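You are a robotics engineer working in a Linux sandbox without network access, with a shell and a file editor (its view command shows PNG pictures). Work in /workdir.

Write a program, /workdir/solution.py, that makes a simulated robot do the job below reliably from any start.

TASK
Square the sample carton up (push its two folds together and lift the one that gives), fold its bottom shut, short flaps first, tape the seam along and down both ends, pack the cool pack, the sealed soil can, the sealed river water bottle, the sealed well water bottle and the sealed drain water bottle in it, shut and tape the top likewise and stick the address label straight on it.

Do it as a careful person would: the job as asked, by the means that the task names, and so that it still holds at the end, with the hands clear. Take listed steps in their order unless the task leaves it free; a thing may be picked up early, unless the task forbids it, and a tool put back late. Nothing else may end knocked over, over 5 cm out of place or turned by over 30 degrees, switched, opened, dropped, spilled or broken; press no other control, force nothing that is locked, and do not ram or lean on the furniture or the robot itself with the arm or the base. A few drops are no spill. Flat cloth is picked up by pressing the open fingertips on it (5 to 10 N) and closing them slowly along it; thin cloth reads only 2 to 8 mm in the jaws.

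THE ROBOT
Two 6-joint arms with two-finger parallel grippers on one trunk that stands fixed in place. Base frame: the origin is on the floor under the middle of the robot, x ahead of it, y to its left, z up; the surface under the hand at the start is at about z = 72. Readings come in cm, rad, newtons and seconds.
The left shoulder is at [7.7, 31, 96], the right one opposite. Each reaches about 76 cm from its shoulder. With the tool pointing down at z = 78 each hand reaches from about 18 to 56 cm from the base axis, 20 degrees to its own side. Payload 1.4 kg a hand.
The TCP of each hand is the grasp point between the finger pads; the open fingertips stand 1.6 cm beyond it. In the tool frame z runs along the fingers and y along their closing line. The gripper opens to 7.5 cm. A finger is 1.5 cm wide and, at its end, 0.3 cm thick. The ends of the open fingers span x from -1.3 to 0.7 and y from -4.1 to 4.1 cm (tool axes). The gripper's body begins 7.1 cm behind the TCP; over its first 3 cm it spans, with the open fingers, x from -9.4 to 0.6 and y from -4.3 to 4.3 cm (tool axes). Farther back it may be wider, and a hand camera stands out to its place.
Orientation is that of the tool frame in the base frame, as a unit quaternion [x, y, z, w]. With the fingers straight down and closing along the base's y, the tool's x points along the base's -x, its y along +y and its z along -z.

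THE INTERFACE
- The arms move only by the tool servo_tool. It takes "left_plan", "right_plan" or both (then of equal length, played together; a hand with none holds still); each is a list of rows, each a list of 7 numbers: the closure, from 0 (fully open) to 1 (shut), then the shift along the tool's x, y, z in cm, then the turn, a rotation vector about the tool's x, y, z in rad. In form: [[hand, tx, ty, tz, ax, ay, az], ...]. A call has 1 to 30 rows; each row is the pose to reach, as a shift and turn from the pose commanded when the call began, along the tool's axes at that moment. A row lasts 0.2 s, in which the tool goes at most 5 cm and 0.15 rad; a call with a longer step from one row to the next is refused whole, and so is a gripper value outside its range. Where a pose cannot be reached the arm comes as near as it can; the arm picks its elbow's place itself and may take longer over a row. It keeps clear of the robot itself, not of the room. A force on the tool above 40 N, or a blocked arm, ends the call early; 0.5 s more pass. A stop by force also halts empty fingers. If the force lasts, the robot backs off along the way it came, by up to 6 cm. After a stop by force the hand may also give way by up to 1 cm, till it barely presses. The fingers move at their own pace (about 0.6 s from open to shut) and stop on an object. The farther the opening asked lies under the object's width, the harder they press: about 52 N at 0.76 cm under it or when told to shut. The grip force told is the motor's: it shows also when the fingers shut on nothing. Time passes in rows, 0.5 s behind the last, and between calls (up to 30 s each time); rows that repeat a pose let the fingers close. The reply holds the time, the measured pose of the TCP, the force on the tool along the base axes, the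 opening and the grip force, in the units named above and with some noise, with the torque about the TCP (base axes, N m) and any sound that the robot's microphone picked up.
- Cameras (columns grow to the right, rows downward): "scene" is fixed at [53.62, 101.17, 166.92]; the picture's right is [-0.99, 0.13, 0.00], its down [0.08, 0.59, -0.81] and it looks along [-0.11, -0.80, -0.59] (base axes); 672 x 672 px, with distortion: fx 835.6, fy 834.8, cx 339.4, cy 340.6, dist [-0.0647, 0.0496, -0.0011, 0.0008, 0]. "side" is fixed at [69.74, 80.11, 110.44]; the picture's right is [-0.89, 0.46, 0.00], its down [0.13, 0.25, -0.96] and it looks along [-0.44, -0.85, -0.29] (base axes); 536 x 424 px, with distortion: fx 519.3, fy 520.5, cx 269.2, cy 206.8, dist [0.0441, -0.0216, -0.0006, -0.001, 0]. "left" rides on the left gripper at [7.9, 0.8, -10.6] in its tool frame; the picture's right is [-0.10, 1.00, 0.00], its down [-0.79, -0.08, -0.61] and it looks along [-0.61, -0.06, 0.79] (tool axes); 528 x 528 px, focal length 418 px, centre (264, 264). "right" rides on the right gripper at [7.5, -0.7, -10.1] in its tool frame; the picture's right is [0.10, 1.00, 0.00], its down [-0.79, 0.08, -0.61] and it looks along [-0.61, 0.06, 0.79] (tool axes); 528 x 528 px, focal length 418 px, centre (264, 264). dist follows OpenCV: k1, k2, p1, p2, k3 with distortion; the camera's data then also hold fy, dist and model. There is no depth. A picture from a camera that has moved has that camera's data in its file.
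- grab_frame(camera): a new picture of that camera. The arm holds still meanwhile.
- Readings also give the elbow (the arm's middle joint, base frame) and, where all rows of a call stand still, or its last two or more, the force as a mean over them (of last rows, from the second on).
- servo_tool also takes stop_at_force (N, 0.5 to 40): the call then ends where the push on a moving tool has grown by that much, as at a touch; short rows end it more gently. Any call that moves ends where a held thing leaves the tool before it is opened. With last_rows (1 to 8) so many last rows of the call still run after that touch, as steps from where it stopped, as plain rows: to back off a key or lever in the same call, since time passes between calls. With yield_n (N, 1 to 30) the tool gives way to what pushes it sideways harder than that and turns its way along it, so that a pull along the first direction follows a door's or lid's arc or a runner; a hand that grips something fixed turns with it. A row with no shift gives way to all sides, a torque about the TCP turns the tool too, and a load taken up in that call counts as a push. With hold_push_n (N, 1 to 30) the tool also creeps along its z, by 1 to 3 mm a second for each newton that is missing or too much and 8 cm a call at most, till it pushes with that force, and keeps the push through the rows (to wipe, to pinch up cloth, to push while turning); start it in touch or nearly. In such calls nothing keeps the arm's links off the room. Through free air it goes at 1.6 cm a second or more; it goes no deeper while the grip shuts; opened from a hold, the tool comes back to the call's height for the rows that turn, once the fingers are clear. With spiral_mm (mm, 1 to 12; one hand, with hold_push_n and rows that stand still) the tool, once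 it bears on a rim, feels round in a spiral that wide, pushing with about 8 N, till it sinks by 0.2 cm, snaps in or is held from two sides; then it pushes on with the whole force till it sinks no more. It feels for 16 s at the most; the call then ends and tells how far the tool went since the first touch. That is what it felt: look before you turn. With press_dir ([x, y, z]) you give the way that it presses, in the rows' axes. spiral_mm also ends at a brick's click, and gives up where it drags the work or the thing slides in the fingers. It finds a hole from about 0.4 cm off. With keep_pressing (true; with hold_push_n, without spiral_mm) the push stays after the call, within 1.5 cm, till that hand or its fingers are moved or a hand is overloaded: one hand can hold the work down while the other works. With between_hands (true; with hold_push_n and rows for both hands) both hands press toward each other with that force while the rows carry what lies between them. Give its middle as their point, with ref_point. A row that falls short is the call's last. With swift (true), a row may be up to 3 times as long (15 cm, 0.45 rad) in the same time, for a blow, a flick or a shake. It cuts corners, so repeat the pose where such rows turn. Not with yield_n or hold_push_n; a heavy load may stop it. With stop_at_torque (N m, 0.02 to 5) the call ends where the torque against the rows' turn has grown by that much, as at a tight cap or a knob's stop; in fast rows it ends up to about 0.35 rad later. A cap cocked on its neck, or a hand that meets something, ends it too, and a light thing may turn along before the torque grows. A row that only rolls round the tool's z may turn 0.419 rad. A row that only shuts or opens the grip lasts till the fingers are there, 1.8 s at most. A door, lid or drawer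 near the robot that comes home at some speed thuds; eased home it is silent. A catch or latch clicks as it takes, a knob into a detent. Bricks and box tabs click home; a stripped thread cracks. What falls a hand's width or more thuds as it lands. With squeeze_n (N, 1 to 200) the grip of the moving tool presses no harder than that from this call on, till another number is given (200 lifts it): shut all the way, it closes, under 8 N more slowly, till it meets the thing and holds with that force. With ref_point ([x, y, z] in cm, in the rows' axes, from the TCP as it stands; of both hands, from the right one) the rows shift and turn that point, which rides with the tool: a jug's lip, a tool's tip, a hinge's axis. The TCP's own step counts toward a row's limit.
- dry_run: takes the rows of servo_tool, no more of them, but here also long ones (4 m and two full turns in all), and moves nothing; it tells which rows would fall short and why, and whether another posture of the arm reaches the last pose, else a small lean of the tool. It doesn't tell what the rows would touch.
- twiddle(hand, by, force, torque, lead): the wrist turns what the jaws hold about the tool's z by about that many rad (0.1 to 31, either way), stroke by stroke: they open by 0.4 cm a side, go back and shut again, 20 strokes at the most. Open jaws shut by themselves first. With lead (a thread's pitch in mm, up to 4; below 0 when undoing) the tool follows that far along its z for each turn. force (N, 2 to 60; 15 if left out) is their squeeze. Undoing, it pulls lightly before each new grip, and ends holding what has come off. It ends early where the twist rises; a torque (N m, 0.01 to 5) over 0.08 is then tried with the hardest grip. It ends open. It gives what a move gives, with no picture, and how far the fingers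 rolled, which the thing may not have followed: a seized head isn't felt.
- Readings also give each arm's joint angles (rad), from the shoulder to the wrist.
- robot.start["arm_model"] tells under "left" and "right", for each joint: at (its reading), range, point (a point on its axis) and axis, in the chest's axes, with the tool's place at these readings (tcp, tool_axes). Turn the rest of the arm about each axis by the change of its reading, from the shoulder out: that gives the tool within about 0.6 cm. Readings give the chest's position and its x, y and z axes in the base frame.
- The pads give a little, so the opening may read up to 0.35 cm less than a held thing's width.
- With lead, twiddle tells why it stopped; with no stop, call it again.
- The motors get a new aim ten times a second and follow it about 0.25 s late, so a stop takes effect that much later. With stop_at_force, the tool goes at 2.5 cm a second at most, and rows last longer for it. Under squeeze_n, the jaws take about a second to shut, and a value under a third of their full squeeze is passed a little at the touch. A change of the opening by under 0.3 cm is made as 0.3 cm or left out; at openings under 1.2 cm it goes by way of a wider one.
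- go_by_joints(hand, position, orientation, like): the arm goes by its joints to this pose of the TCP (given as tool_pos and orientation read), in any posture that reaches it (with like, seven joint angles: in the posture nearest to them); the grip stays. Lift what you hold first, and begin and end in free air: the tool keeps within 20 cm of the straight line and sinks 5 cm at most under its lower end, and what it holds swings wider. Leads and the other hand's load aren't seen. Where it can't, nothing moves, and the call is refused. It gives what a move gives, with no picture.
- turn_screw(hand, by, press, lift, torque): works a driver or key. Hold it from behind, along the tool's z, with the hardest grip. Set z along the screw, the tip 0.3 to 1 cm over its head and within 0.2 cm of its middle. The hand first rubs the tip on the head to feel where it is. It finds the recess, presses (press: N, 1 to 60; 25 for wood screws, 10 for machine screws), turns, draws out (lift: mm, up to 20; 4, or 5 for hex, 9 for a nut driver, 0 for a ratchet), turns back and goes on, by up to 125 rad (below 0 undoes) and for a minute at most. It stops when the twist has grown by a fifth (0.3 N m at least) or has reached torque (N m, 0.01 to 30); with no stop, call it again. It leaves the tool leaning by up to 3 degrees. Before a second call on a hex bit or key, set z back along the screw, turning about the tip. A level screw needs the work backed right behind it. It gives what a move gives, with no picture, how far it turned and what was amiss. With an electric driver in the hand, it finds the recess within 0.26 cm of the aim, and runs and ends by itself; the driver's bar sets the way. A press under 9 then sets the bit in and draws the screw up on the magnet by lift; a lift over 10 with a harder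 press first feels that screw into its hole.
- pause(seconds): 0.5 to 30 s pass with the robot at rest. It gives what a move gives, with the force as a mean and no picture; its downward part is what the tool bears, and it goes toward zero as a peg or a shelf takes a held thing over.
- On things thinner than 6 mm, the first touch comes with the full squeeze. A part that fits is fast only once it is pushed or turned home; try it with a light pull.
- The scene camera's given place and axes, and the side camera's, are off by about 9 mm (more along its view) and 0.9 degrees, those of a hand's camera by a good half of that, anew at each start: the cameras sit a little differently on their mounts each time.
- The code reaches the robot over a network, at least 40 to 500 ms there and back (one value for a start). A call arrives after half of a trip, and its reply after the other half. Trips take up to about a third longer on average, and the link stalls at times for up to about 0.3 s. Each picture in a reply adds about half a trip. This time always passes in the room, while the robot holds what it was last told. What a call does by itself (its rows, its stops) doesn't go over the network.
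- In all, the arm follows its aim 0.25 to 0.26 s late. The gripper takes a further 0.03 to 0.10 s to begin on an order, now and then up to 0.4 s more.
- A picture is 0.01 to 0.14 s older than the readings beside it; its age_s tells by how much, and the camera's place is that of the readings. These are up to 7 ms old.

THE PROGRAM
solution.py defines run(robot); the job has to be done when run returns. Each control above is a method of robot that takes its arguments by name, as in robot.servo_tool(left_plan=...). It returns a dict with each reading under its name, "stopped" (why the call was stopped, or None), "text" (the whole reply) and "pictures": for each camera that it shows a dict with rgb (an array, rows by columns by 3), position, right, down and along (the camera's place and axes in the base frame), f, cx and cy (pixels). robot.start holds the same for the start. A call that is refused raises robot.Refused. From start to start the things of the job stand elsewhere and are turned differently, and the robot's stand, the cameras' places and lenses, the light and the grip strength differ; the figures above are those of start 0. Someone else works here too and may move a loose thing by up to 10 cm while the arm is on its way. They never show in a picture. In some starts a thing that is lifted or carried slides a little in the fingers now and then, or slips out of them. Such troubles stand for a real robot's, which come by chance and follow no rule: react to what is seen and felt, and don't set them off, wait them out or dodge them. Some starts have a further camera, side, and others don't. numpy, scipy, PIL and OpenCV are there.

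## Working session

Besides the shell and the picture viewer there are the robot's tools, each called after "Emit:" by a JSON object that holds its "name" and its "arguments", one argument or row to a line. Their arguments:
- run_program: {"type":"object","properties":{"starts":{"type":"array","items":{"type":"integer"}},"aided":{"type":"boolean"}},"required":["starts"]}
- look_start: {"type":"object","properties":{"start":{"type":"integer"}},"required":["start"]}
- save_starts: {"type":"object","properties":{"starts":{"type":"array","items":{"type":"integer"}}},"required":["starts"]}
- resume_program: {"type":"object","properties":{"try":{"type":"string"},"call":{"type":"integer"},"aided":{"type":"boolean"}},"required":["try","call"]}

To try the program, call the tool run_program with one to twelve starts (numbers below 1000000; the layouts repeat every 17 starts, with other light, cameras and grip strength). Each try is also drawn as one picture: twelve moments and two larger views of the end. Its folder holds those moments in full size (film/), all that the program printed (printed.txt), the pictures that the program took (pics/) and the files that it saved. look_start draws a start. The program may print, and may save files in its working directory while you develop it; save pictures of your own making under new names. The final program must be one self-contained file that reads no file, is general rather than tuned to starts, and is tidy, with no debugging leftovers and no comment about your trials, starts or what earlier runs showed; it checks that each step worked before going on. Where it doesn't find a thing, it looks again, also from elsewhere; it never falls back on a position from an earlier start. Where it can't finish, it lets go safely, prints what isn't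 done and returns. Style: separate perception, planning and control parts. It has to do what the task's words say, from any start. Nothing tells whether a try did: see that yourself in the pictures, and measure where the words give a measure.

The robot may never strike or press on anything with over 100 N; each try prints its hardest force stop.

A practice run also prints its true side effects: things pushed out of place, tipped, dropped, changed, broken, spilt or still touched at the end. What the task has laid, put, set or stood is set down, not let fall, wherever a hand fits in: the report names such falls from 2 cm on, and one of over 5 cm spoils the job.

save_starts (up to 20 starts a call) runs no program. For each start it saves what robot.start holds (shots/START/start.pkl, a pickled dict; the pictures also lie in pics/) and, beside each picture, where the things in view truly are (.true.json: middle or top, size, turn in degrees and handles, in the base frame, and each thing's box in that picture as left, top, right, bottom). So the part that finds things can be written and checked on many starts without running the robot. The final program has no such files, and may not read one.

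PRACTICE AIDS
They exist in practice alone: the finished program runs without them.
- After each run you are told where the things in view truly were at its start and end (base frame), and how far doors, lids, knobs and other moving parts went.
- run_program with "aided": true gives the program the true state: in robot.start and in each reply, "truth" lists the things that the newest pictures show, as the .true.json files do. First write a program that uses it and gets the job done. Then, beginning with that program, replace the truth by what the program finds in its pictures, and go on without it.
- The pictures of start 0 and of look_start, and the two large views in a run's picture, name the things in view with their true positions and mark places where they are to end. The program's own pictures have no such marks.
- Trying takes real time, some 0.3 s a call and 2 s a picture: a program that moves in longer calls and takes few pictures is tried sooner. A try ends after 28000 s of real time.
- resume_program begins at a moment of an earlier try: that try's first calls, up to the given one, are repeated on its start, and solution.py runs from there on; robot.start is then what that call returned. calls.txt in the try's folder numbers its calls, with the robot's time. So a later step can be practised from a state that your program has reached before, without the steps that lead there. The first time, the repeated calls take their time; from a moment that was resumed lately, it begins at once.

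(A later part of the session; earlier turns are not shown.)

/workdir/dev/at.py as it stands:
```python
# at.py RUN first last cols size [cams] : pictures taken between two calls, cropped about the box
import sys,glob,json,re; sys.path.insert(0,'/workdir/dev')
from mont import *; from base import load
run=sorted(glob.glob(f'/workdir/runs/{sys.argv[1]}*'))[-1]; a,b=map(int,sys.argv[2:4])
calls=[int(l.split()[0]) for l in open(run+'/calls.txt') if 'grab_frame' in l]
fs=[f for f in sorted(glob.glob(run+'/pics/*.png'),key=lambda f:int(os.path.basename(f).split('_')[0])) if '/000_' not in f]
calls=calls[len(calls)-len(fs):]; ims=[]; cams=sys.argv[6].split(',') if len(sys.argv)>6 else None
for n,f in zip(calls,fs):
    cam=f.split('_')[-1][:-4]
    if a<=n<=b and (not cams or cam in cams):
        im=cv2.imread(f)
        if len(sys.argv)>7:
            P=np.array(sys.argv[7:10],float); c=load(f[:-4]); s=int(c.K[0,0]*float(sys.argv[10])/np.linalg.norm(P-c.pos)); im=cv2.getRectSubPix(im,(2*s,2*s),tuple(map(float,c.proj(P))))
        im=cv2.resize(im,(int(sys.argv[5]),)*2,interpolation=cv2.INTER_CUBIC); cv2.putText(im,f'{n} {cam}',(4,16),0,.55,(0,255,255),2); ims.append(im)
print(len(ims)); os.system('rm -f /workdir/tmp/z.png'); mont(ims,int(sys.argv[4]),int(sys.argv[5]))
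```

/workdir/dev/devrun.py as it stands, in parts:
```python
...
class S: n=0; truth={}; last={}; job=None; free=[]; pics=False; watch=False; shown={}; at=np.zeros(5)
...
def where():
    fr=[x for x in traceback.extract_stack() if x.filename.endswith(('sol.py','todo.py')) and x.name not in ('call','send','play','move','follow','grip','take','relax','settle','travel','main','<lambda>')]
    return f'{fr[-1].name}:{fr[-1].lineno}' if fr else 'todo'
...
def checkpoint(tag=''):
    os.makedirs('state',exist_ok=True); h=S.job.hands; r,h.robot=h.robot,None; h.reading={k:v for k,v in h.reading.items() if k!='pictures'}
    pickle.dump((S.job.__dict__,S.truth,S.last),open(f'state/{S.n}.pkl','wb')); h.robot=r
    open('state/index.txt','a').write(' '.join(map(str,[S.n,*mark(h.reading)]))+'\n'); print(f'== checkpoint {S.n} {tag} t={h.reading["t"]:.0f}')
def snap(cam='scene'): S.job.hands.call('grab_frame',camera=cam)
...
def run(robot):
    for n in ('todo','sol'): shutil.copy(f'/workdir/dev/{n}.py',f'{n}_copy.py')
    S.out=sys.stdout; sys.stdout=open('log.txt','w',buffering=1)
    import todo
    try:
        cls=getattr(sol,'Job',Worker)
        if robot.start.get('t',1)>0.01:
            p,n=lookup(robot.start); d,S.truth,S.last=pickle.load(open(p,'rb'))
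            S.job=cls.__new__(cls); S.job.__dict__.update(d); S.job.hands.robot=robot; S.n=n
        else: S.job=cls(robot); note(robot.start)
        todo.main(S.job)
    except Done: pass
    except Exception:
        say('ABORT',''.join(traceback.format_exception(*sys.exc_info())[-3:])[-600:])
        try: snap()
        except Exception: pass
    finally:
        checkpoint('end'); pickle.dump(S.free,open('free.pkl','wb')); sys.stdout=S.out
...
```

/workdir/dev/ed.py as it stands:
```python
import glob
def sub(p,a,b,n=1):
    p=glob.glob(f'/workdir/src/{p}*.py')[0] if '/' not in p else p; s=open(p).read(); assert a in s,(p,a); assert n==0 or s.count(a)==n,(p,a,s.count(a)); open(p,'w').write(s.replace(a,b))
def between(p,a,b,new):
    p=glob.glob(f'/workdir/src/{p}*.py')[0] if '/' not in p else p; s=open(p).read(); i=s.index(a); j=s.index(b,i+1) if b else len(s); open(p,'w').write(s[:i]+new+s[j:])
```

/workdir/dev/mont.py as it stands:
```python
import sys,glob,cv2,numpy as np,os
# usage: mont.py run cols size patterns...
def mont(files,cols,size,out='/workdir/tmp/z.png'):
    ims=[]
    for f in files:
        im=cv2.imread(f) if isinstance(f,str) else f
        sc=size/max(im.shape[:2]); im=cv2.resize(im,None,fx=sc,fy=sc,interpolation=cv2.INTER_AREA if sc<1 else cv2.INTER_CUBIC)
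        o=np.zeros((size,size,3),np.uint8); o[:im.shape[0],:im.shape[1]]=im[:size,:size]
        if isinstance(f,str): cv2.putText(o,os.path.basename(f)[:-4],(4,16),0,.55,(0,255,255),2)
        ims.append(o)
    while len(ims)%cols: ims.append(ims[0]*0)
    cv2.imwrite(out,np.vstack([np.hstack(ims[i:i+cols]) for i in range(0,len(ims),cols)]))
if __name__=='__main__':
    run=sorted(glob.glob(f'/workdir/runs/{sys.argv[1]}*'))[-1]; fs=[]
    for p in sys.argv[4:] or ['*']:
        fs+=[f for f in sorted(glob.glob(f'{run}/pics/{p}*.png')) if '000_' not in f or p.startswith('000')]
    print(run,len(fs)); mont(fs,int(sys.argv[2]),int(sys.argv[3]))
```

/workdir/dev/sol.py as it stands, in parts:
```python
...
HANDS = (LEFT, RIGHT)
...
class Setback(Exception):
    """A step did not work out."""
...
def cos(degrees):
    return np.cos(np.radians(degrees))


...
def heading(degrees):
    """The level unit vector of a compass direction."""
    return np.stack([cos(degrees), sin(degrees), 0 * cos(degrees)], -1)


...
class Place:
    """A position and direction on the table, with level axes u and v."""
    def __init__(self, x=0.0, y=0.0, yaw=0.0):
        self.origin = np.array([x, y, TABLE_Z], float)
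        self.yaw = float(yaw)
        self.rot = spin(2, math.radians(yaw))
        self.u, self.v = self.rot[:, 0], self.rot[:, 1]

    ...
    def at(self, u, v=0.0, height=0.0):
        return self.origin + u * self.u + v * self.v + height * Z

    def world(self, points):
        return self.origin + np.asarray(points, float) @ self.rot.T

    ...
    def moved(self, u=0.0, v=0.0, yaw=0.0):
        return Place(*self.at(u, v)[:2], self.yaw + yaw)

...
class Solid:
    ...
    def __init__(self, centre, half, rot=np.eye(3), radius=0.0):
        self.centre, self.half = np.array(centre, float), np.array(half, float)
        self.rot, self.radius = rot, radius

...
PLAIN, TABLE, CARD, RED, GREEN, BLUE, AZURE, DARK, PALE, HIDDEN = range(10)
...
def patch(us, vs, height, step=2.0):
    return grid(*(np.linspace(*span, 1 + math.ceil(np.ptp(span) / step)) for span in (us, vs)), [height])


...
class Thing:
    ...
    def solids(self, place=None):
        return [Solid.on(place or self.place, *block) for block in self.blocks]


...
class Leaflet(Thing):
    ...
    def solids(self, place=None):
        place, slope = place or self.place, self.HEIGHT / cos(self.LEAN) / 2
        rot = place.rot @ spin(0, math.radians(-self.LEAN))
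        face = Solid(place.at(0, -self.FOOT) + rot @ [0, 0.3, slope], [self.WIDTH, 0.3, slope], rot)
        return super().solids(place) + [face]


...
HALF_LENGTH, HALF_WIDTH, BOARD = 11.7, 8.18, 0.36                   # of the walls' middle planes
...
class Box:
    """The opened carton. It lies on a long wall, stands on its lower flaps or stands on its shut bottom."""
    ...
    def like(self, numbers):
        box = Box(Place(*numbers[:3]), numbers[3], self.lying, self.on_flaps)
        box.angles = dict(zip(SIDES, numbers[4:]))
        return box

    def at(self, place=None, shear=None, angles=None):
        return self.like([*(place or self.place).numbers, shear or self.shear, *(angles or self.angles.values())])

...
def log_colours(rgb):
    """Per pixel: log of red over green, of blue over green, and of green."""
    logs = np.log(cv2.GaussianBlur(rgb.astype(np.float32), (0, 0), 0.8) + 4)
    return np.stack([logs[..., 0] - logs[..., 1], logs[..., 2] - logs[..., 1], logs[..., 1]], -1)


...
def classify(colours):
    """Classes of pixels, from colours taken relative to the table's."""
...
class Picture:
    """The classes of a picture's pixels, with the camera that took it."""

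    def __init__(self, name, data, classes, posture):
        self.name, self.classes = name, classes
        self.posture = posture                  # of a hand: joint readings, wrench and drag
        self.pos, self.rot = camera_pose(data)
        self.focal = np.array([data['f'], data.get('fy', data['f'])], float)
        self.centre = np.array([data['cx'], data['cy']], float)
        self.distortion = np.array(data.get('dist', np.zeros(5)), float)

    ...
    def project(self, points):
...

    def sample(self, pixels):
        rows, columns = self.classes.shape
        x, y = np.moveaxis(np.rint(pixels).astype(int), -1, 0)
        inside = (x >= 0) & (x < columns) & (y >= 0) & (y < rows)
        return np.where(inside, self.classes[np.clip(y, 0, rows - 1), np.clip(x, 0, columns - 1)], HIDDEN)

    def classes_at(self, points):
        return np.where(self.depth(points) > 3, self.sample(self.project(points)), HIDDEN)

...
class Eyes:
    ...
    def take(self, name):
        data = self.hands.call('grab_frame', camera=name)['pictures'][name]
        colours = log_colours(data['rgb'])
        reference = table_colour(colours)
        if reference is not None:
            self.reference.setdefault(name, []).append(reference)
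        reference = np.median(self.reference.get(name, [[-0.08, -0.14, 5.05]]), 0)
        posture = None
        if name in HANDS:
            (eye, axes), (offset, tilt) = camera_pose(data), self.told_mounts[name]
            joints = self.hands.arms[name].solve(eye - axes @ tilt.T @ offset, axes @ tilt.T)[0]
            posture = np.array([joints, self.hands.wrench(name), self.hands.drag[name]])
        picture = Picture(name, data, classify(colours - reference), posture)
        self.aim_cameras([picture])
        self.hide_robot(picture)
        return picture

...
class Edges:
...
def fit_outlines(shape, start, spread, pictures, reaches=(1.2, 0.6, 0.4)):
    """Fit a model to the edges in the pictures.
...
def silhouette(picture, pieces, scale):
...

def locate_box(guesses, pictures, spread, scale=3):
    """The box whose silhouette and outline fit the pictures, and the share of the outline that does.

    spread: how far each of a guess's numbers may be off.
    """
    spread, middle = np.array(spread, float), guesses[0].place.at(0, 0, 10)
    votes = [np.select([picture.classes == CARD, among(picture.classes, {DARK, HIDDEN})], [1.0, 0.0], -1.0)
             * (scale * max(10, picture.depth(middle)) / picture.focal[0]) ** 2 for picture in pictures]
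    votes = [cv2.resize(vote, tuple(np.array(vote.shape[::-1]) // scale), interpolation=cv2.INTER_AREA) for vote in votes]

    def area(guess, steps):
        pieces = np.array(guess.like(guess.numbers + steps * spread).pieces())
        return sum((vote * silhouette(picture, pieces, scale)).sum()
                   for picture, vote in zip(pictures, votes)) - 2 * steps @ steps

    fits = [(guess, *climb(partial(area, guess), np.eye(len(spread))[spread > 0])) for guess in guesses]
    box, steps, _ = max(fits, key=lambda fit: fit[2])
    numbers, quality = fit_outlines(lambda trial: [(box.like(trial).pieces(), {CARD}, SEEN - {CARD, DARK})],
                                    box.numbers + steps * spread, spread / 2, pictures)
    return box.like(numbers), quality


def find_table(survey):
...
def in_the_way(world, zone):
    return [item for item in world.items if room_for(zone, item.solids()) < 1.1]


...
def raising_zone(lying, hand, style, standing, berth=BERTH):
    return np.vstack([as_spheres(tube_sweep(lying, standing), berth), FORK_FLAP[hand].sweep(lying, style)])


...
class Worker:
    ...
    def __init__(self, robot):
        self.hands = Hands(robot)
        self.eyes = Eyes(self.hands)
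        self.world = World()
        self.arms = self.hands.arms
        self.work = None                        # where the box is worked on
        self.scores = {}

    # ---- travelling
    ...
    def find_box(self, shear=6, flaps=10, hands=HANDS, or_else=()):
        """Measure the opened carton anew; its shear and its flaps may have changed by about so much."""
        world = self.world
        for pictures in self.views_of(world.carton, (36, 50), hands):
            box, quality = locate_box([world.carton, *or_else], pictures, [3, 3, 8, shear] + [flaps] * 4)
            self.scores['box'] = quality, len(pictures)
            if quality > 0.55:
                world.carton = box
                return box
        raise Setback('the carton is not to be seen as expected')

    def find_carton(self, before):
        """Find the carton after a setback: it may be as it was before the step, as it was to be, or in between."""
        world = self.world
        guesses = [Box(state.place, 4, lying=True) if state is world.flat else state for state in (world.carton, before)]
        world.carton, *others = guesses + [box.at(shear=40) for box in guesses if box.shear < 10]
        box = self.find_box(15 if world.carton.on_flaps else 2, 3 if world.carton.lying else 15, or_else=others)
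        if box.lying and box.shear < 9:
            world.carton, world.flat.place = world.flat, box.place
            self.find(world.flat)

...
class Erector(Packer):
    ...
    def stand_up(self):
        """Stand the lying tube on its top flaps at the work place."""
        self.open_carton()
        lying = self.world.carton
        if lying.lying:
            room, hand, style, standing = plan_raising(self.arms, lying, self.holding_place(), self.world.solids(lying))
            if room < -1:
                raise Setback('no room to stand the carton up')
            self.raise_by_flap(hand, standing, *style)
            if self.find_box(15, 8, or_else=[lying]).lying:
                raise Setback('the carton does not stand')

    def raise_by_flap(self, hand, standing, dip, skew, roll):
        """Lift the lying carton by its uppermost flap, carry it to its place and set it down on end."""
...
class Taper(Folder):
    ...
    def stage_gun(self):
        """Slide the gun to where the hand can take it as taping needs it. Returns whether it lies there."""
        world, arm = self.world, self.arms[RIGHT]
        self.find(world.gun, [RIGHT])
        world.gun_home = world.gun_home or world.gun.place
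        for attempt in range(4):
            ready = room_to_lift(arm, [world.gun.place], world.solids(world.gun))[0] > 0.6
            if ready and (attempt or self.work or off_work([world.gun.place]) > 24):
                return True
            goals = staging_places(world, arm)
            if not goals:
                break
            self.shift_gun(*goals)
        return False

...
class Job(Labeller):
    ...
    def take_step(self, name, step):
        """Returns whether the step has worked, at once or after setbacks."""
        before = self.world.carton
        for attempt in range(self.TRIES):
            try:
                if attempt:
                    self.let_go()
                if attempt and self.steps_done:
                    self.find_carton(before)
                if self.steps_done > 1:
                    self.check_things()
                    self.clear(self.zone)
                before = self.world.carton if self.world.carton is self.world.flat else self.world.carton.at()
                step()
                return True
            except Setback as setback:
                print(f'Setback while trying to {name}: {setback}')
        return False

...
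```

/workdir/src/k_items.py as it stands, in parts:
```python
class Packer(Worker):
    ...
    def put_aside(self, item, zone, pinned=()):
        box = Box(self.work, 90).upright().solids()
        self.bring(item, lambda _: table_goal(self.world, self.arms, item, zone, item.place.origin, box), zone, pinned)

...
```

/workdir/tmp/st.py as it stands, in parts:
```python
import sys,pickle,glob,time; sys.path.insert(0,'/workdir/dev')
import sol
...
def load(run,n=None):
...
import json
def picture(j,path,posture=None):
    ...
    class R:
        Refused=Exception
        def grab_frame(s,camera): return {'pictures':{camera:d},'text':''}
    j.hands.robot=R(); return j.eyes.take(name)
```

View /workdir/tmp/z.png

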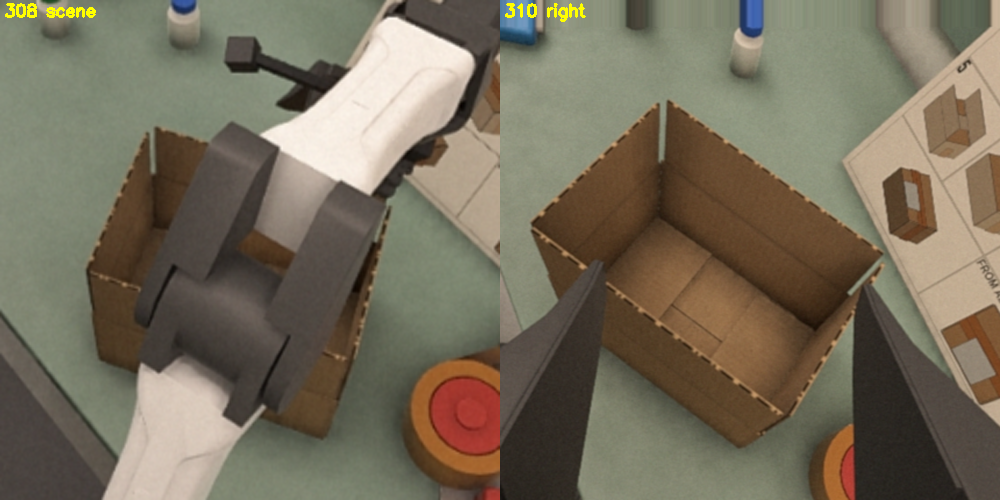

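```bash
cd /workdir; cat > tmp/t1.py <<'EOF'
from st import *
j,T=load('109_start7',279)
R='/workdir/runs/109_start7/pics/'
j.hands.drag={h:np.zeros(6) for h in HANDS}
lying=Box(Place(41.7,-9.6,-59.4),90,lying=True,on_flaps=False); standing=Box(j.work,90,on_flaps=False)
import sol
_c=sol.climb
def climb(s,m):
    r=_c(s,m); print('   climb',r[0],round(r[1],1)); return r
sol.climb=climb
for names in (('333_scene.png','334_right.png'),('340_scene.png','342_right.png'),('340_scene.png','342_right.png','334_right.png')):
  pics=[picture(j,R+n) for n in names]; print(names,[p.pos for p in pics])
  for fl in (6,2):
    b,q=locate_box([standing,lying],pics,[3,3,8,1]+[fl]*4); print(fl,b.lying,b.numbers,q)
    b,q=locate_box([standing],pics,[3,3,8,1]+[fl]*4); print(fl,b.lying,b.numbers,q)
EOF
cd tmp; python3 t1.py
```

```text
('333_scene.png', '334_right.png') [array([  6.4, -40.9, 165.8]), array([ 17.8, -20.3, 104.2])]
   climb [-0.8 -0.2  0.  -0.5  1.   0.5  1.6 -0.2] 818.5
   climb [0.  0.  0.  1.  0.  0.  0.5 1.1] 843.1
6 True [ 44.2 -13.  -59.  108.3   0.3  -3.    1.5   0.9] 0.676737160120846
   climb [-0.8 -0.2  0.  -0.5  1.   0.5  1.6 -0.2] 818.5
6 False [ 37.8 -11.6 -59.2  89.4  16.8  -2.1   5.4  -1.7] 0.5107913669064749
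   climb [-0.6 -0.5  0.1  0.5  1.1  1.1  1.5  0. ] 810.8
   climb [0.  0.  0.  0.9 0.2 0.2 0.6 0.2] 839.7
2 True [ 41.9  -9.5 -59.6  91.7   0.5  13.6   1.8   1.2] 0.5015015015015015
   climb [-0.6 -0.5  0.1  0.5  1.1  1.1  1.5  0. ] 810.8
2 False [ 37.8 -11.5 -59.3  89.9   3.1  -2.2   5.7  -0.1] 0.4338235294117647
('340_scene.png', '342_right.png') [array([  6.4, -40.9, 165.8]), array([ 27.2, -26.4, 123.1])]
   climb [-0.1  0.   0.   1.1  0.3  2.2  0.4 -0.6] 553.9
   climb [ 0.1  0.1 -0.1  2.   0.  -0.2  1.   3.3] 533.3
6 False [ 38.7 -11.1 -59.9  91.4   4.6   1.8  -2.5   1. ] 0.8734567901234568
   climb [-0.1  0.   0.   1.1  0.3  2.2  0.4 -0.6] 553.9
6 False [ 38.7 -11.1 -59.9  91.4   4.6   1.8  -2.5   1. ] 0.8734567901234568
   climb [-0.5 -0.1  0.   1.9 -0.9  1.9  1.4  0.3] 551.2
   climb [ 0.2  0.2 -0.2  1.2 -0.4 -0.1  1.   0.4] 526.5
2 False [ 38.7 -11.1 -59.8  91.6   4.5   1.6  -2.5   0.8] 0.84472049689441
   climb [-0.5 -0.1  0.   1.9 -0.9  1.9  1.4  0.3] 551.2
2 False [ 38.7 -11.1 -59.8  91.6   4.5   1.6  -2.5   0.8] 0.84472049689441
('340_scene.png', '342_right.png', '334_right.png') [array([  6.4, -40.9, 165.8]), array([ 27.2, -26.4, 123.1]), array([ 17.8, -20.3, 104.2])]
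   climb [-0.5  0.   0.   1.3 -0.4  1.   1.1  0.6] 988.4
   climb [0.  0.1 0.  1.6 0.3 0.1 1.2 3.6] 979.1
6 False [ 38.6 -11.1 -59.8  91.4   3.8   1.5  -2.    1.4] 0.5434782608695652
   climb [-0.5  0.   0.   1.3 -0.4  1.   1.1  0.6] 988.4
6 False [ 38.6 -11.1 -59.8  91.4   3.8   1.5  -2.    1.4] 0.5434782608695652
   climb [-0.5 -0.1 -0.1  1.1 -0.4  2.4  1.9  0. ] 971.3
   climb [0.2 0.2 0.2 2.  0.5 0.2 0.6 0.2] 973.7
2 True [ 42.6  -9.4 -59.9  95.9  -0.6  -2.9   9.3  13.1] 0.43042071197411
   climb [-0.5 -0.1 -0.1  1.1 -0.4  2.4  1.9  0. ] 971.3
2 False [ 38.7 -11.1 -59.8  91.5   4.7   1.8  -2.8   0.3] 0.5160075329566854
```

```bash
cd /workdir; cat > tmp/t2.py <<'EOF'
from st import *
import sys
for run,n in (('109_start7',279),('109_start4',None)):
  j,T=load(run,n)
  R=f'/workdir/runs/{run}/pics/'
  calls=[int(l.split()[0]) for l in open(R+'../calls.txt') if 'grab_frame' in l]
  fs=[f for f in sorted(glob.glob(R+'*.png'),key=lambda f:int(f.split('/')[-1].split('_')[0])) if '/000_' not in f]
  log=open(R+'../log.txt').read().split('\n')
  c7=[int(l.split()[2]) for l in log if l.startswith('== checkpoint') and l.split()[3]=='7'][0]
  j.hands.drag={h:np.zeros(6) for h in HANDS}
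  for c,f in zip(calls[len(calls)-len(fs):],fs):
    if c7+10<c<c7+36:
      p=picture(j,f); rgb=cv2.imread(f)[...,::-1]; col=log_colours(rgb)-np.median(j.eyes.reference[p.name],0)
      P=j.work.moved(v=2).world(patch((-9,9),(-5,5),17.0,1.0)); px=np.rint(p.project(P)).astype(int); ok=p.classes_at(P)==CARD
      l=col[px[ok,1],px[ok,0],2]
      print(run,c,p.name,p.pos,ok.sum(),np.round(np.percentile(l,[10,30,50,70,90]),2).tolist() if ok.any() else '')
EOF
cd tmp; python3 t2.py
```

```text
109_start7 295 scene [  6.4 -40.9 165.8] 197 [-0.1, -0.06, -0.05, -0.04, -0.03]
109_start7 298 right [ 21.5 -25.1 121.6] 190 [-0.03, -0.0, 0.0, 0.01, 0.02]
109_start7 301 scene [  6.4 -40.9 165.8] 196 [-0.08, -0.05, -0.03, -0.02, -0.01]
109_start7 302 right [ 17.8 -20.3 104.2] 170 [0.01, 0.02, 0.03, 0.04, 0.05]
109_start7 308 scene [  6.4 -40.9 165.8] 42 [-1.11, -0.98, -0.87, -0.81, -0.74]
109_start7 310 right [ 27.2 -26.4 123.1] 202 [-1.04, -0.8, -0.71, -0.63, -0.58]
109_start7 311 scene [  6.4 -40.9 165.8] 183 [-0.96, -0.73, -0.64, -0.6, -0.56]
109_start4 346 scene [  1.9   0.6 148.4] 194 [0.23, 0.26, 0.28, 0.29, 0.31]
109_start4 348 right [ 27.3 -28.8 122.2] 190 [-0.02, 0.01, 0.02, 0.04, 0.05]
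109_start4 351 scene [  1.9   0.6 148.4] 194 [0.23, 0.27, 0.27, 0.28, 0.29]
109_start4 352 right [ 19.3 -26.1 103.8] 190 [-0.0, 0.03, 0.04, 0.05, 0.07]
109_start4 358 scene [  1.9   0.6 148.4] 202 [-0.83, -0.58, -0.42, -0.37, -0.33]
109_start4 361 right [ 28.  -12.2 125.1] 208 [-0.79, -0.54, -0.44, -0.38, -0.29]
109_start4 362 scene [  1.9   0.6 148.4] 36 [-0.58, -0.4, -0.25, -0.2, -0.11]
```

```bash
cd /workdir/dev; python3 - <<'EOF'
from ed import *
sub('d_','''    def __init__(self, name, data, classes, posture):
        self.name, self.classes = name, classes
''','''    def __init__(self, name, data, colours, posture):
        self.name, self.classes = name, classify(colours)
        self.lit = colours[..., 2] > -0.22      # as bright as card that faces upward
''')
sub('d_','''    def sample(self, pixels):
        rows, columns = self.classes.shape
        x, y = np.moveaxis(np.rint(pixels).astype(int), -1, 0)
        inside = (x >= 0) & (x < columns) & (y >= 0) & (y < rows)
        return np.where(inside, self.classes[np.clip(y, 0, rows - 1), np.clip(x, 0, columns - 1)], HIDDEN)
''','''    def sample(self, pixels, layer=None):
        layer = self.classes if layer is None else layer
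        rows, columns = layer.shape
        x, y = np.moveaxis(np.rint(pixels).astype(int), -1, 0)
        inside = (x >= 0) & (x < columns) & (y >= 0) & (y < rows)
        return np.where(inside, layer[np.clip(y, 0, rows - 1), np.clip(x, 0, columns - 1)], HIDDEN)
''')
sub('d_',"Picture(name, data, classify(colours - reference), posture)","Picture(name, data, colours - reference, posture)")
sub('d_','''def locate_box(guesses''','''def roofed(box, pictures):
    """From -1 to 1: whether a lying box's upper wall shows lit, rather than the shaded inside of an open box."""
    points = box.place.world(patch((-8, 8), (-4, 4), box.solids()[0].half[2] * 2, 1.0))
    points += HALF_WIDTH * 2 * cos(box.shear) * box.place.u
    lit = [picture.sample(picture.project(points), picture.lit)[picture.classes_at(points) == CARD] for picture in pictures]
    return (2.0 * np.concatenate(lit) - 1).sum() / max(50, sum(map(len, lit)))


def locate_box(guesses''')
sub('d_','''    box, steps, _ = max(fits, key=lambda fit: fit[2])
''','''    box, steps, _ = max(fits, key=lambda fit: fit[2] + (80 * roofed(fit[0], pictures) if fit[0].lying else 0))
''')
sub('j_','''                world.carton = box
                return box
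        raise Setback('the carton is not to be seen as expected')

    def find_carton(self, before):
        """Find the carton after a setback: it may be as it was before the step, as it was to be, or in between."""
        world = self.world
        guesses = [Box(state.place, 4, lying=True) if state is world.flat else state for state in (world.carton, before)]
''','''                world.carton, self.last_seen = box, box.at()
                return box
        raise Setback('the carton is not to be seen as expected')

    def find_carton(self):
        """Find the carton after a setback: it may be as it was last seen, as it was to be, or in between."""
        world = self.world
        guesses = [Box(state.place, 4, lying=True) if state is world.flat else state
                   for state in (world.carton, self.last_seen)]
''')
sub('j_','''            world.carton, world.flat.place = world.flat, box.place
''','''            world.carton = self.last_seen = world.flat
            world.flat.place = box.place
''')
sub('j_','''        self.scores = {}
''','''        self.last_seen = self.world.flat        # the carton, as the cameras last showed it
        self.scores = {}
''')
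sub('z_','''        before = self.world.carton
        for attempt''','''        for attempt''')
sub('z_','self.find_carton(before)','self.find_carton()')
sub('z_','''                before = self.world.carton if self.world.carton is self.world.flat else self.world.carton.at()
''','')
sub('l_','''            self.raise_by_flap(hand, standing, *style)
''','''            needed = raising_zone(lying, hand, style, standing, berth=0)
            with suppress(Setback):
                for item in in_the_way(self.world, needed):
                    self.put_aside(item, np.vstack([needed, self.zone]))
            self.raise_by_flap(hand, standing, *style)
''')
sub('./devrun.py',"S.job.__dict__.update(d); S.job.hands.robot=robot; S.n=n","S.job.__dict__.update(d); S.job.hands.robot=robot; S.n=n; c=S.job.world.carton; S.job.__dict__.setdefault('last_seen',c if c is S.job.world.flat else c.at())")
EOF
cd ..; sed -n '/^def in_the_way/,/^def [a-z_]*(/p' src/*.py | head -20; sed -n '/def put_aside/,/def pack/p' src/k_items.py; sed -n '/^def patch/,/^def [a-z_]*(/p' src/*.py | head; grep -n "self.zone" src/*.py
```

```text
def in_the_way(world, zone):
    return [item for item in world.items if room_for(zone, item.solids()) < 1.1]


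def all_but_flap(box, side):
    def put_aside(self, item, zone, pinned=()):
        box = Box(self.work, 90).upright().solids()
        self.bring(item, lambda _: table_goal(self.world, self.arms, item, zone, item.place.origin, box), zone, pinned)

    def clear(self, zone):
        """Move all items out of the spheres that the work needs."""
        for _ in range(8):
            for item in in_the_way(self.world, zone)[:1]:
                self.put_aside(item, zone)

    def pack(self):
def patch(us, vs, height, step=2.0):
    return grid(*(np.linspace(*span, 1 + math.ceil(np.ptp(span) / step)) for span in (us, vs)), [height])


def ring(u, v, radii, height):
src/l_erect.py:121:                    self.put_aside(item, np.vstack([needed, self.zone]))
src/z_job.py:10:        self.flat_place, self.zone, self.steps_done = None, NO_SPHERES, 0
src/z_job.py:32:        self.flat_place, self.work, self.zone = plan_layout(self.world, self.arms)
src/z_job.py:33:        self.clear(self.zone)
src/z_job.py:37:        self.zone = NO_SPHERES
src/z_job.py:71:                    self.clear(self.zone)
```

```bash
cd /workdir/dev; python3 - <<'EOF'
from ed import *
between('d_','def roofed(','def locate_box(','''def roofed(box, pictures):
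    """From -1 to 1: whether a lying box's upper wall shows lit, rather than the shaded inside of an open box."""
    along, up, _ = 2 * HALF_WIDTH * heading(box.shear)
    points = box.place.moved(along).world(patch((-8, 8), (-4, 4), up + BOARD, 1.0))
    lit = np.concatenate([picture.sample(picture.project(points), picture.lit)[picture.classes_at(points) == CARD]
                          for picture in pictures])
    return (2.0 * lit - 1).sum() / max(50, len(lit))


''')
between('d_','    def area(guess, steps):','    numbers, quality = fit_outlines(lambda trial: [(box.like','''    def area(guess, steps):
        pieces = np.array(guess.like(guess.numbers + steps * spread).pieces())
        return sum((vote * silhouette(picture, pieces, scale)).sum()
                   for picture, vote in zip(pictures, votes)) - 2 * steps @ steps

    def fit(guess):
        steps, score = climb(partial(area, guess), np.eye(len(spread))[spread > 0])
        found = guess.like(guess.numbers + steps * spread)
        return score + (80 * roofed(found, pictures) if found.lying else 0), found

    _, box = max(map(fit, guesses), key=lambda pair: pair[0])
''')
sub('d_','box.numbers + steps * spread, spread / 2','box.numbers, spread / 2')
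sub('j_','''        self.last_seen = self''','''        self.zone = NO_SPHERES                  # the space that is to be kept free for that
        self.last_seen = self''')
sub('z_','self.flat_place, self.zone, self.steps_done = None, NO_SPHERES, 0','self.flat_place, self.steps_done = None, 0')
EOF
cd ..; dev/build; cd tmp; sed -i "s/for names in .*/for names in (('327_scene.png','330_right.png'),('340_scene.png','342_right.png')):/; /\[standing\],pics/d" t1.py; python3 t1.py; cd ..; grep -n "out of reach" -B14 runs/109_start14/log.txt | cut -c1-200 | head -50; cat src/m_fold.py
```

```text
('327_scene.png', '330_right.png') [array([  6.4, -40.9, 165.8]), array([ 21.5, -25.1, 121.6])]
   climb [-0.9 -0.1  0.   0.1 -0.4  0.5  2.1 -0. ] 1062.6
   climb [ 0.   0.  -0.1  1.5  0.9 -0.   0.6  1.5] 1075.5
6 True [ 41.7  -9.6 -59.5  92.3   5.4  -5.3   2.5   7.7] 0.9559228650137741
   climb [-0.8 -0.4  0.1  1.1  0.6  1.4  2.4  0. ] 1061.0
   climb [0.  0.1 0.  1.6 0.8 0.  0.5 1.4] 1064.2
2 True [ 41.7  -9.6 -59.5  92.4   5.2  -4.6   1.8   7.5] 0.9475138121546961
('340_scene.png', '342_right.png') [array([  6.4, -40.9, 165.8]), array([ 27.2, -26.4, 123.1])]
   climb [-0.1  0.   0.   1.1  0.3  2.2  0.4 -0.6] 553.0
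   climb [ 0.1  0.1 -0.1  2.   0.  -0.2  1.   3.3] 532.4
6 False [ 38.7 -11.1 -59.9  91.4   4.6   1.8  -2.5   1. ] 0.86875
   climb [-0.5 -0.1  0.   1.9 -0.9  1.9  1.4  0.3] 550.3
   climb [ 0.2  0.2 -0.2  1.2 -0.4 -0.1  1.   0.4] 525.5
2 False [ 38.7 -11.1 -59.8  91.6   4.5   1.7  -2.4   0.8] 0.8490566037735849
213-   T [34.9, -20.1, 85.1] yaw -58 tilt 90 | Rb=75
214-#217 bend:2726 R 44,-21,90 e0.5,-1.1,-0.3 a3 g0.0 F0,-0,-5 | L 35,-6,88 e-0.1,0.2,-0.4 a1 g0.0 F-0,0,0 
215-   T [35.0, -20.1, 85.1] yaw -58 tilt 90 | Rb=96
216-#218 bend:2726 R 44,-21,89 e0.5,-1.0,-0.0 a3 g0.0 F1,-1,-5 | L 35,-6,88 e-0.2,0.2,-0.4 a1 g0.0 F-0,1,0 
217-   T [35.0, -20.0, 85.1] yaw -58 tilt 90 | Rb=112
218-#219 bend:2726 R 44,-21,87 e0.5,-1.0,0.4 a3 g0.0 F1,-2,-4 | L 35,-6,88 e-0.1,0.2,-0.4 a1 g0.0 F-1,1,0 
219-   T [35.0, -20.0, 85.1] yaw -58 tilt 90 | Rb=125
220-#220 fold_short:2759 R 45,-22,102 e-0.0,0.0,-0.0 a0 g0.0 | L 35,-6,88 e-0.1,0.1,-0.3 a1 g0.0 
221-   T [35.0, -20.1, 85.1] yaw -58 tilt 90 | Rb=87
222-#221 fold_backed:2765 L 33,-3,90 e0.0,0.0,0.1 a0 g0.0 
223-#223 look_at:2297 R 29,-27,117 e-0.3,0.1,-0.1 a0 g7.5 
224-   box  [ 41.3 -16.1 -58.7  88.6  14.4  -4.5  69.4  -0.6] err [-0.8 -0.1 -0.7  0.9  nan -3.4 -7.6  0.8] (np.float64(0.7717647058823529), 2)
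225-#225 back_up:2741 L 33,-3,90 e0.0,0.2,0.0 a0 g0.0 
226-#226 back_up:2742 L 35,-6,88 e0.0,0.0,-0.1 a0 g0.0 
227:Setback while trying to fold the short bottom flaps: a pose is out of reach


def hold_force(box):
    """What keeps the flaps shut and the box in its place; a packed box helps with its weight."""
    return 16.0 if box.on_flaps else 12.5


def crease_force(bent):
    """About what the fingertips need to bend a short flap so far from its rest."""
    return min(4.5, 0.16 * bent)


class Folder(Erector):
    """Folding the upper flaps shut, the short ones first."""

    SET = 0.53                           # the share of a fold that a crease keeps
    HALF_SHUT, BEGUN = 44, 16            # from these angles on a short and a long flap count as folded

    def bend(self, hand, steps, holder):
        """Push a flap through (target, way to push, expected force) steps while the other hand holds against it."""
        hands, extra = self.hands, 0.0
        for target, push, force in steps:
            force = np.clip(force + extra, 0, 7.5) * push
            hands.move(1.0, ramp=1.5, **{hand: target.pushing(force), OTHER[hand]: holder.pushing(force * [-0.8, -0.8, 0])})
            extra -= hands.lag(hand) @ push

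    def start_left_flap(self):
        """Begin the left short flap out of the pinch; leaning in, it keeps the tube square."""
        hands, box = self.hands, self.world.carton
        holder = pinch_end(box, RIGHT)
        self.bend(LEFT, [(*in_fork(box, angle), crease_force(angle)) for angle in (10, 22, 34, 46, 58, 70)], holder)
        hands.move(1.0, left=leave_fork(box), right=holder)
        box.angles[LEFT_END] = 70 * self.SET

    def back_up(self, hand):
        """Set the fingertips against an end wall."""
        box = self.world.carton
        way = self.way(BACK_WALL[hand], box, work=box.panels())
        self.travel(hand, way[0])
        self.hands.move(1.0, **{hand: way[1]})
        return way

    def fold_short(self, hand, holder):
        """Fold a short flap well beyond shut, so that it stays half shut."""
        hands, box, side = self.hands, self.world.carton, END[hand]
        style = self.style(FOLD_SHORT[hand], box, work=all_but_flap(box, side))
        rest, deepest = box.angles[side], 118 if box.on_flaps else 103

        def at(angle):
            return on_short_flap(box, hand, angle, *style)

        self.travel(hand, at(rest - 22)[0].raised(8))
        hands.move(**{hand: at(rest - 22)[0]})
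        angles = np.linspace(rest + 8, deepest, 2 + int((deepest - rest) / 17))
        self.bend(hand, [(*at(angle), crease_force(angle - rest)) for angle in angles], holder)
        away = [at(angle)[0] for angle in (85, 55)]
        hands.move(1.2, ramp=1.5, **{hand: away + [away[-1].raised(8)], OTHER[hand]: holder})
        box.angles[side] = deepest * self.SET

    def fold_backed(self, hand):
        way = self.back_up(OTHER[hand])
        self.fold_short(hand, way[1])
        self.hands.move(**{OTHER[hand]: way[0]})

    def fold_first_short(self):
        """Square the standing tube, fold its left flap and lead it by the right one to the work place."""
        self.hold_square()
        hands, box = self.hands, self.world.carton
        self.start_left_flap()
        self.fold_short(LEFT, pinch_end(box, RIGHT))
        self.world.carton = box.at(self.work)
        holder = pinch_end(self.world.carton, RIGHT)
        hands.move(0.8, 3, rest=2, right=[pinch_end(box.at(box.place.toward(self.work, 0.5)), RIGHT), holder])
        hands.grip(RIGHT, 3)
        hands.move(right=holder.opened(3).raised(7))

    def fold_shorts(self):
        """Fold each short flap that still stands."""
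        world = self.world
        if world.carton.on_flaps and max(world.carton.angles[side] for side in END.values()) < 22:
            self.fold_first_short()
            self.find_box(6, 8)
        for hand in HANDS * 2:
            if world.carton.angles[END[hand]] < self.HALF_SHUT:
                self.fold_backed(hand)
                self.find_box(4 if world.carton.on_flaps else 1, 10)
        if min(world.carton.angles[side] for side in END.values()) < self.HALF_SHUT:
            raise Setback('a short flap does not stay folded')

    def pinch_long(self, side):
        """Take a long flap by its left end. Returns the hand's target at any angle of that flap."""
        hands, box = self.hands, self.world.carton
        (dip,), rest = self.style(ROLL_LONG[side], box), box.angles[side]
        outside = on_long_flap(box, side, rest, dip, -3.5).opened(4.5)
        self.travel(LEFT, outside)
        hands.move(1.2, left=on_long_flap(box, side, rest, dip).opened(4.5))
        hands.grip(LEFT, 0)
        if hands.gap(LEFT) < 0.12:
            raise Setback('a long flap is not in the fingers')

        def at(angle, inward=2.5):
            moment = np.interp(angle - rest, (0, 15, 30), (0.1, 0.33, 0.38)) * np.cross(Z, heading(box.place.yaw + side))
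            return on_long_flap(box, side, angle, dip, inward).pushing(-4 * Z, -moment)
        return at

    def finish_long(self, side, at, angles):
        """Roll a pinched long flap on through these angles, and let it go."""
        hands, rest = self.hands, angles[-1] * self.SET
        hands.move(1.0, 4.5, rest=2, left=[at(angle) for angle in angles])
        hands.move(1.0, 5, ramp=1.5, left=at(rest + 3).slack())
        hands.grip(LEFT, 2.6)
        hands.move(1.2, left=at(rest + 3, -4).slack().opened(2.6))
        self.world.carton.angles[side] = rest

    def trap_shorts(self):
        """Hold both short flaps down and trap them under the far long flap."""
        hands, box = self.hands, self.world.carton
        above, down = self.way(SKI_ON, box)
        self.park(LEFT)
        self.travel(RIGHT, above)
        hands.move(1.0, ramp=1.2, rest=2, right=[down.raised(5), down.pushing(-7.5 * Z, at=SKI)])
        force = np.clip(7.5 + 2.5 * hands.lag(RIGHT, SKI)[2], 4, 13)
        hands.move(right=down.pushing(-force * Z, at=SKI))
        box.angles[LEFT_END] = box.angles[RIGHT_END] = 88
        at = self.pinch_long(FAR_SIDE)
        hands.move(1.0, 4.5, left=[at(angle) for angle in (15, 30, 46)])
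        hands.move(1.2, right=[down.raised(4), above.raised(2)])
        self.finish_long(FAR_SIDE, at, (54, long_fold(box)))

    def fold_longs(self):
        """Fold both long flaps so far that they lean in over the short ones."""
        box = self.world.carton
        if box.angles[FAR_SIDE] < self.BEGUN:
            self.fold_shorts()
            self.trap_shorts()
        if box.angles[NEAR_SIDE] < self.BEGUN:
            self.finish_long(NEAR_SIDE, self.pinch_long(NEAR_SIDE), (15, 30, 45, long_fold(box)))
        if min(self.find_box(2, 10).angles[side] for side in (FAR_SIDE, NEAR_SIDE)) < self.BEGUN:
            raise Setback('a long flap does not stay folded')

    def shut_longs(self):
        """Press both long flaps down; then the left hand alone holds them, a finger on each."""
        hands, box, sides = self.hands, self.world.carton, {LEFT: FAR_SIDE, RIGHT: NEAR_SIDE}
        styles = {hand: self.style(SHUT_LONG[hand], box) for hand in HANDS}

        def on(hand, angle, force=0.0):
            target, push = over_long_flap(box, sides[hand], angle, *styles[hand])
            return target.pushing(force * (push - OUTWARD[hand] * cos(angle) * box.place.u), at=finger(1, target.gap))

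        rest = min(box.angles[side] for side in sides.values())
        stops = zip(rest + (89 - rest) * np.array([0.08, 0.38, 0.65, 0.84, 1]), (0.5, 2.5, 5, 6, 7))
        self.approach(**{hand: on(hand, max(18, rest - 25)).raised(5) for hand in HANDS})
        self.confirm_box(*HANDS)
        hands.move(**{hand: on(hand, max(18, rest - 25)) for hand in HANDS})
        ways = zip(*([on(hand, *stop) for hand in HANDS] for stop in stops))
        hands.move(0.7 if rest < 70 else CREEP, **dict(zip(HANDS, map(list, ways))))
        hands.bear_down(LEFT, hold_force(box))
        hands.move(1.2, right=[on(RIGHT, 90), on(RIGHT, 90).backed(8)])
        box.angles = dict.fromkeys(SIDES, 90.0)
```

```bash
cd /workdir; python3 dev/at.py 109_start14 222 224 2 500 scene,right,left 41 -16 88 26; sed -n 196,212p runs/109_start14/log.txt | cut -c1-170;  sed -n 228,262p runs/109_start14/log.txt | cut -c1-170
```

```text
2
#205 look_at:2297 R 32,-24,120 e-0.0,0.1,0.1 a1 g7.5 
   box  [ 41.3 -16.1 -58.7  88.1  -1.7  -0.1  70.2   0.1] err [ -0.9  -0.1  -0.7  -0.1  -1.3  -1.5 -23.5   1.5] (np.float64(0.8842592592592593), 2)
#207 back_up:2741 L 33,-3,90 e-0.1,0.1,-0.2 a1 g0.0 
#208 back_up:2742 L 35,-6,88 e-0.0,0.2,0.0 a0 g0.0 
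#209 fold_short:2754 R 49,-29,103 e-0.0,-0.2,-0.1 a0 g0.0 
#210 fold_short:2755 R 49,-29,95 e0.0,-0.2,-0.2 a1 g0.0 
#211 bend:2726 R 47,-26,96 e0.1,-0.2,-0.2 a1 g0.0 F-1,1,-0 | L 35,-6,88 e-0.0,0.2,-0.1 a1 g0.0 F1,-1,0 
   T [35.2, -20.1, 85.4] yaw -58 tilt 90 | Rb=9
#212 bend:2726 R 47,-25,96 e0.4,-0.5,-0.2 a2 g0.0 F-2,3,-1 | L 35,-6,88 e-0.1,0.2,-0.2 a1 g0.0 F1,-2,0 
   T [35.3, -20.1, 85.4] yaw -57 tilt 90 | Rb=18
#213 bend:2726 R 46,-23,95 e0.1,-0.3,-0.6 a1 g0.0 F-2,4,-3 | L 35,-6,88 e-0.1,0.2,-0.4 a1 g0.0 F2,-3,0 
   T [35.2, -20.1, 85.3] yaw -57 tilt 90 | Lb=80 Rb=39
#214 bend:2726 R 45,-22,94 e0.1,-0.7,-0.7 a2 g0.0 F-2,3,-4 | L 35,-6,88 e-0.1,0.2,-0.4 a1 g0.0 F1,-2,0 
   T [34.9, -20.1, 85.1] yaw -58 tilt 90 | Lb=77 Rb=51
#215 bend:2726 R 45,-22,93 e0.3,-0.9,-0.5 a2 g0.0 F-1,2,-4 | L 35,-6,88 e-0.1,0.2,-0.4 a1 g0.0 F1,-2,0 
   T [34.9, -20.1, 85.1] yaw -58 tilt 90 | Bb=-0 Rb=63
#216 bend:2726 R 44,-21,92 e0.4,-1.1,-0.1 a2 g0.0 F-1,1,-5 | L 35,-6,88 e-0.1,0.2,-0.4 a1 g0.0 F1,-1,0 
#228 let_go:3182 L 35,-6,88 e0.0,-0.0,-0.0 a0 g0.0 | R 29,-27,117 e-0.3,0.1,-0.2 a0 g7.5 
#229 withdraw:2262 R 29,-27,117 e-0.3,0.1,-0.2 a0 g7.5 
#230 withdraw:2262 L 35,-6,88 e0.2,-0.1,0.1 a0 g1.6 
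   T [35.2, -20.6, 85.1] yaw -57 tilt 90 |
#231 withdraw:2270 L 33,-2,90 e0.1,-0.0,-0.1 a0 g1.6 
#232 park:2247 L 37,51,111 e-0.0,0.4,-0.0 a0 g1.6 
   T [35.2, -20.6, 85.1] yaw -57 tilt 90 | Rb=85
#233 park:2247 R 37,-47,112 e0.1,0.0,-0.1 a0 g7.5 
#234 park:2247 R 37,-51,111 e-0.0,-0.0,-0.1 a0 g7.5 
#236 look_at:2297 R 24,-20,114 e-0.1,0.1,0.0 a0 g7.5 
   box  [ 41.3 -16.5 -57.2  87.7  36.   -1.7  66.7  -0. ] err [ -1.   -0.   -0.2   0.3 -49.4  -0.6 -10.2   1.4] (np.float64(0.977961432506887), 2)
#239 back_up:2741 L 33,-3,90 e-0.5,0.1,-0.2 a1 g0.0 
#240 back_up:2742 L 35,-6,88 e0.0,0.2,-0.2 a0 g0.0 
#241 fold_short:2754 R 47,-25,104 e-0.1,-0.1,-0.0 a0 g0.0 
#242 fold_short:2755 R 47,-25,96 e0.1,0.0,-0.0 a0 g0.0 
#243 bend:2726 R 45,-23,95 e-0.7,0.3,-0.6 a2 g0.0 F-0,1,-1 | L 35,-6,88 e0.2,-0.1,0.2 a1 g0.0 F0,-1,0 
#244 bend:2726 R 45,-22,93 e-1.4,0.4,-0.7 a3 g0.0 F-1,1,-2 | L 35,-6,88 e0.2,-0.2,0.3 a1 g0.0 F1,-1,0 
   T [35.4, -20.9, 85.1] yaw -57 tilt 90 |
#245 bend:2726 R 44,-21,92 e-0.9,0.0,-0.8 a3 g0.0 F-0,1,-2 | L 35,-6,88 e0.3,-0.3,0.4 a1 g0.0 F0,-0,0 
#246 bend:2726 R 44,-21,90 e-0.4,-0.1,-0.2 a1 g0.0 F-0,0,-2 | L 35,-6,88 e0.2,-0.3,0.4 a1 g0.0 F0,-0,0 
   T [35.8, -20.9, 85.1] yaw -57 tilt 90 | Rb=92
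#247 bend:2726 R 44,-21,89 e-0.3,-0.1,0.2 a0 g0.0 F0,-0,-1 | L 35,-6,88 e0.1,-0.1,0.1 a0 g0.0 F-0,0,0 
   T [35.9, -20.9, 85.1] yaw -57 tilt 90 | Rb=102
#248 bend:2726 R 45,-21,87 e0.0,-0.1,0.3 a1 g0.0 F0,-1,-1 | L 35,-6,88 e0.1,-0.1,0.1 a0 g0.0 F-0,1,0 
   T [36.2, -20.9, 85.1] yaw -57 tilt 90 | Rb=114
#249 fold_short:2759 R 45,-22,102 e-0.2,-0.1,0.1 a0 g0.0 | L 35,-6,88 e0.2,-0.2,0.2 a0 g0.0 
   T [36.2, -21.0, 85.1] yaw -57 tilt 90 | Rb=88
#250 fold_backed:2765 L 33,-3,90 e0.0,0.1,-0.2 a0 g0.0 
#252 look_at:2297 R 25,-20,114 e-0.1,-0.0,0.0 a0 g7.5 
   box  [ 42.4 -16.9 -57.5  87.5  62.9  -2.4  24.   -0.2] err [ -0.9  -0.   -0.5   0.3   nan  -1.3 -52.7   1.1] (np.float64(0.9503916449086162), 2)
#254 back_up:2741 R 51,-30,90 e-0.2,0.1,-0.1 a0 g0.0 
#255 back_up:2742 R 49,-27,88 e0.1,-0.0,-0.2 a0 g0.0 
#256 fold_short:2754 L 36,-7,104 e-0.2,0.2,-0.0 a0 g0.0 
#257 fold_short:2755 L 36,-7,96 e-0.2,0.1,-0.3 a0 g0.0 
   T [36.1, -20.8, 85.1] yaw -57 tilt 90 | Rb=86
```

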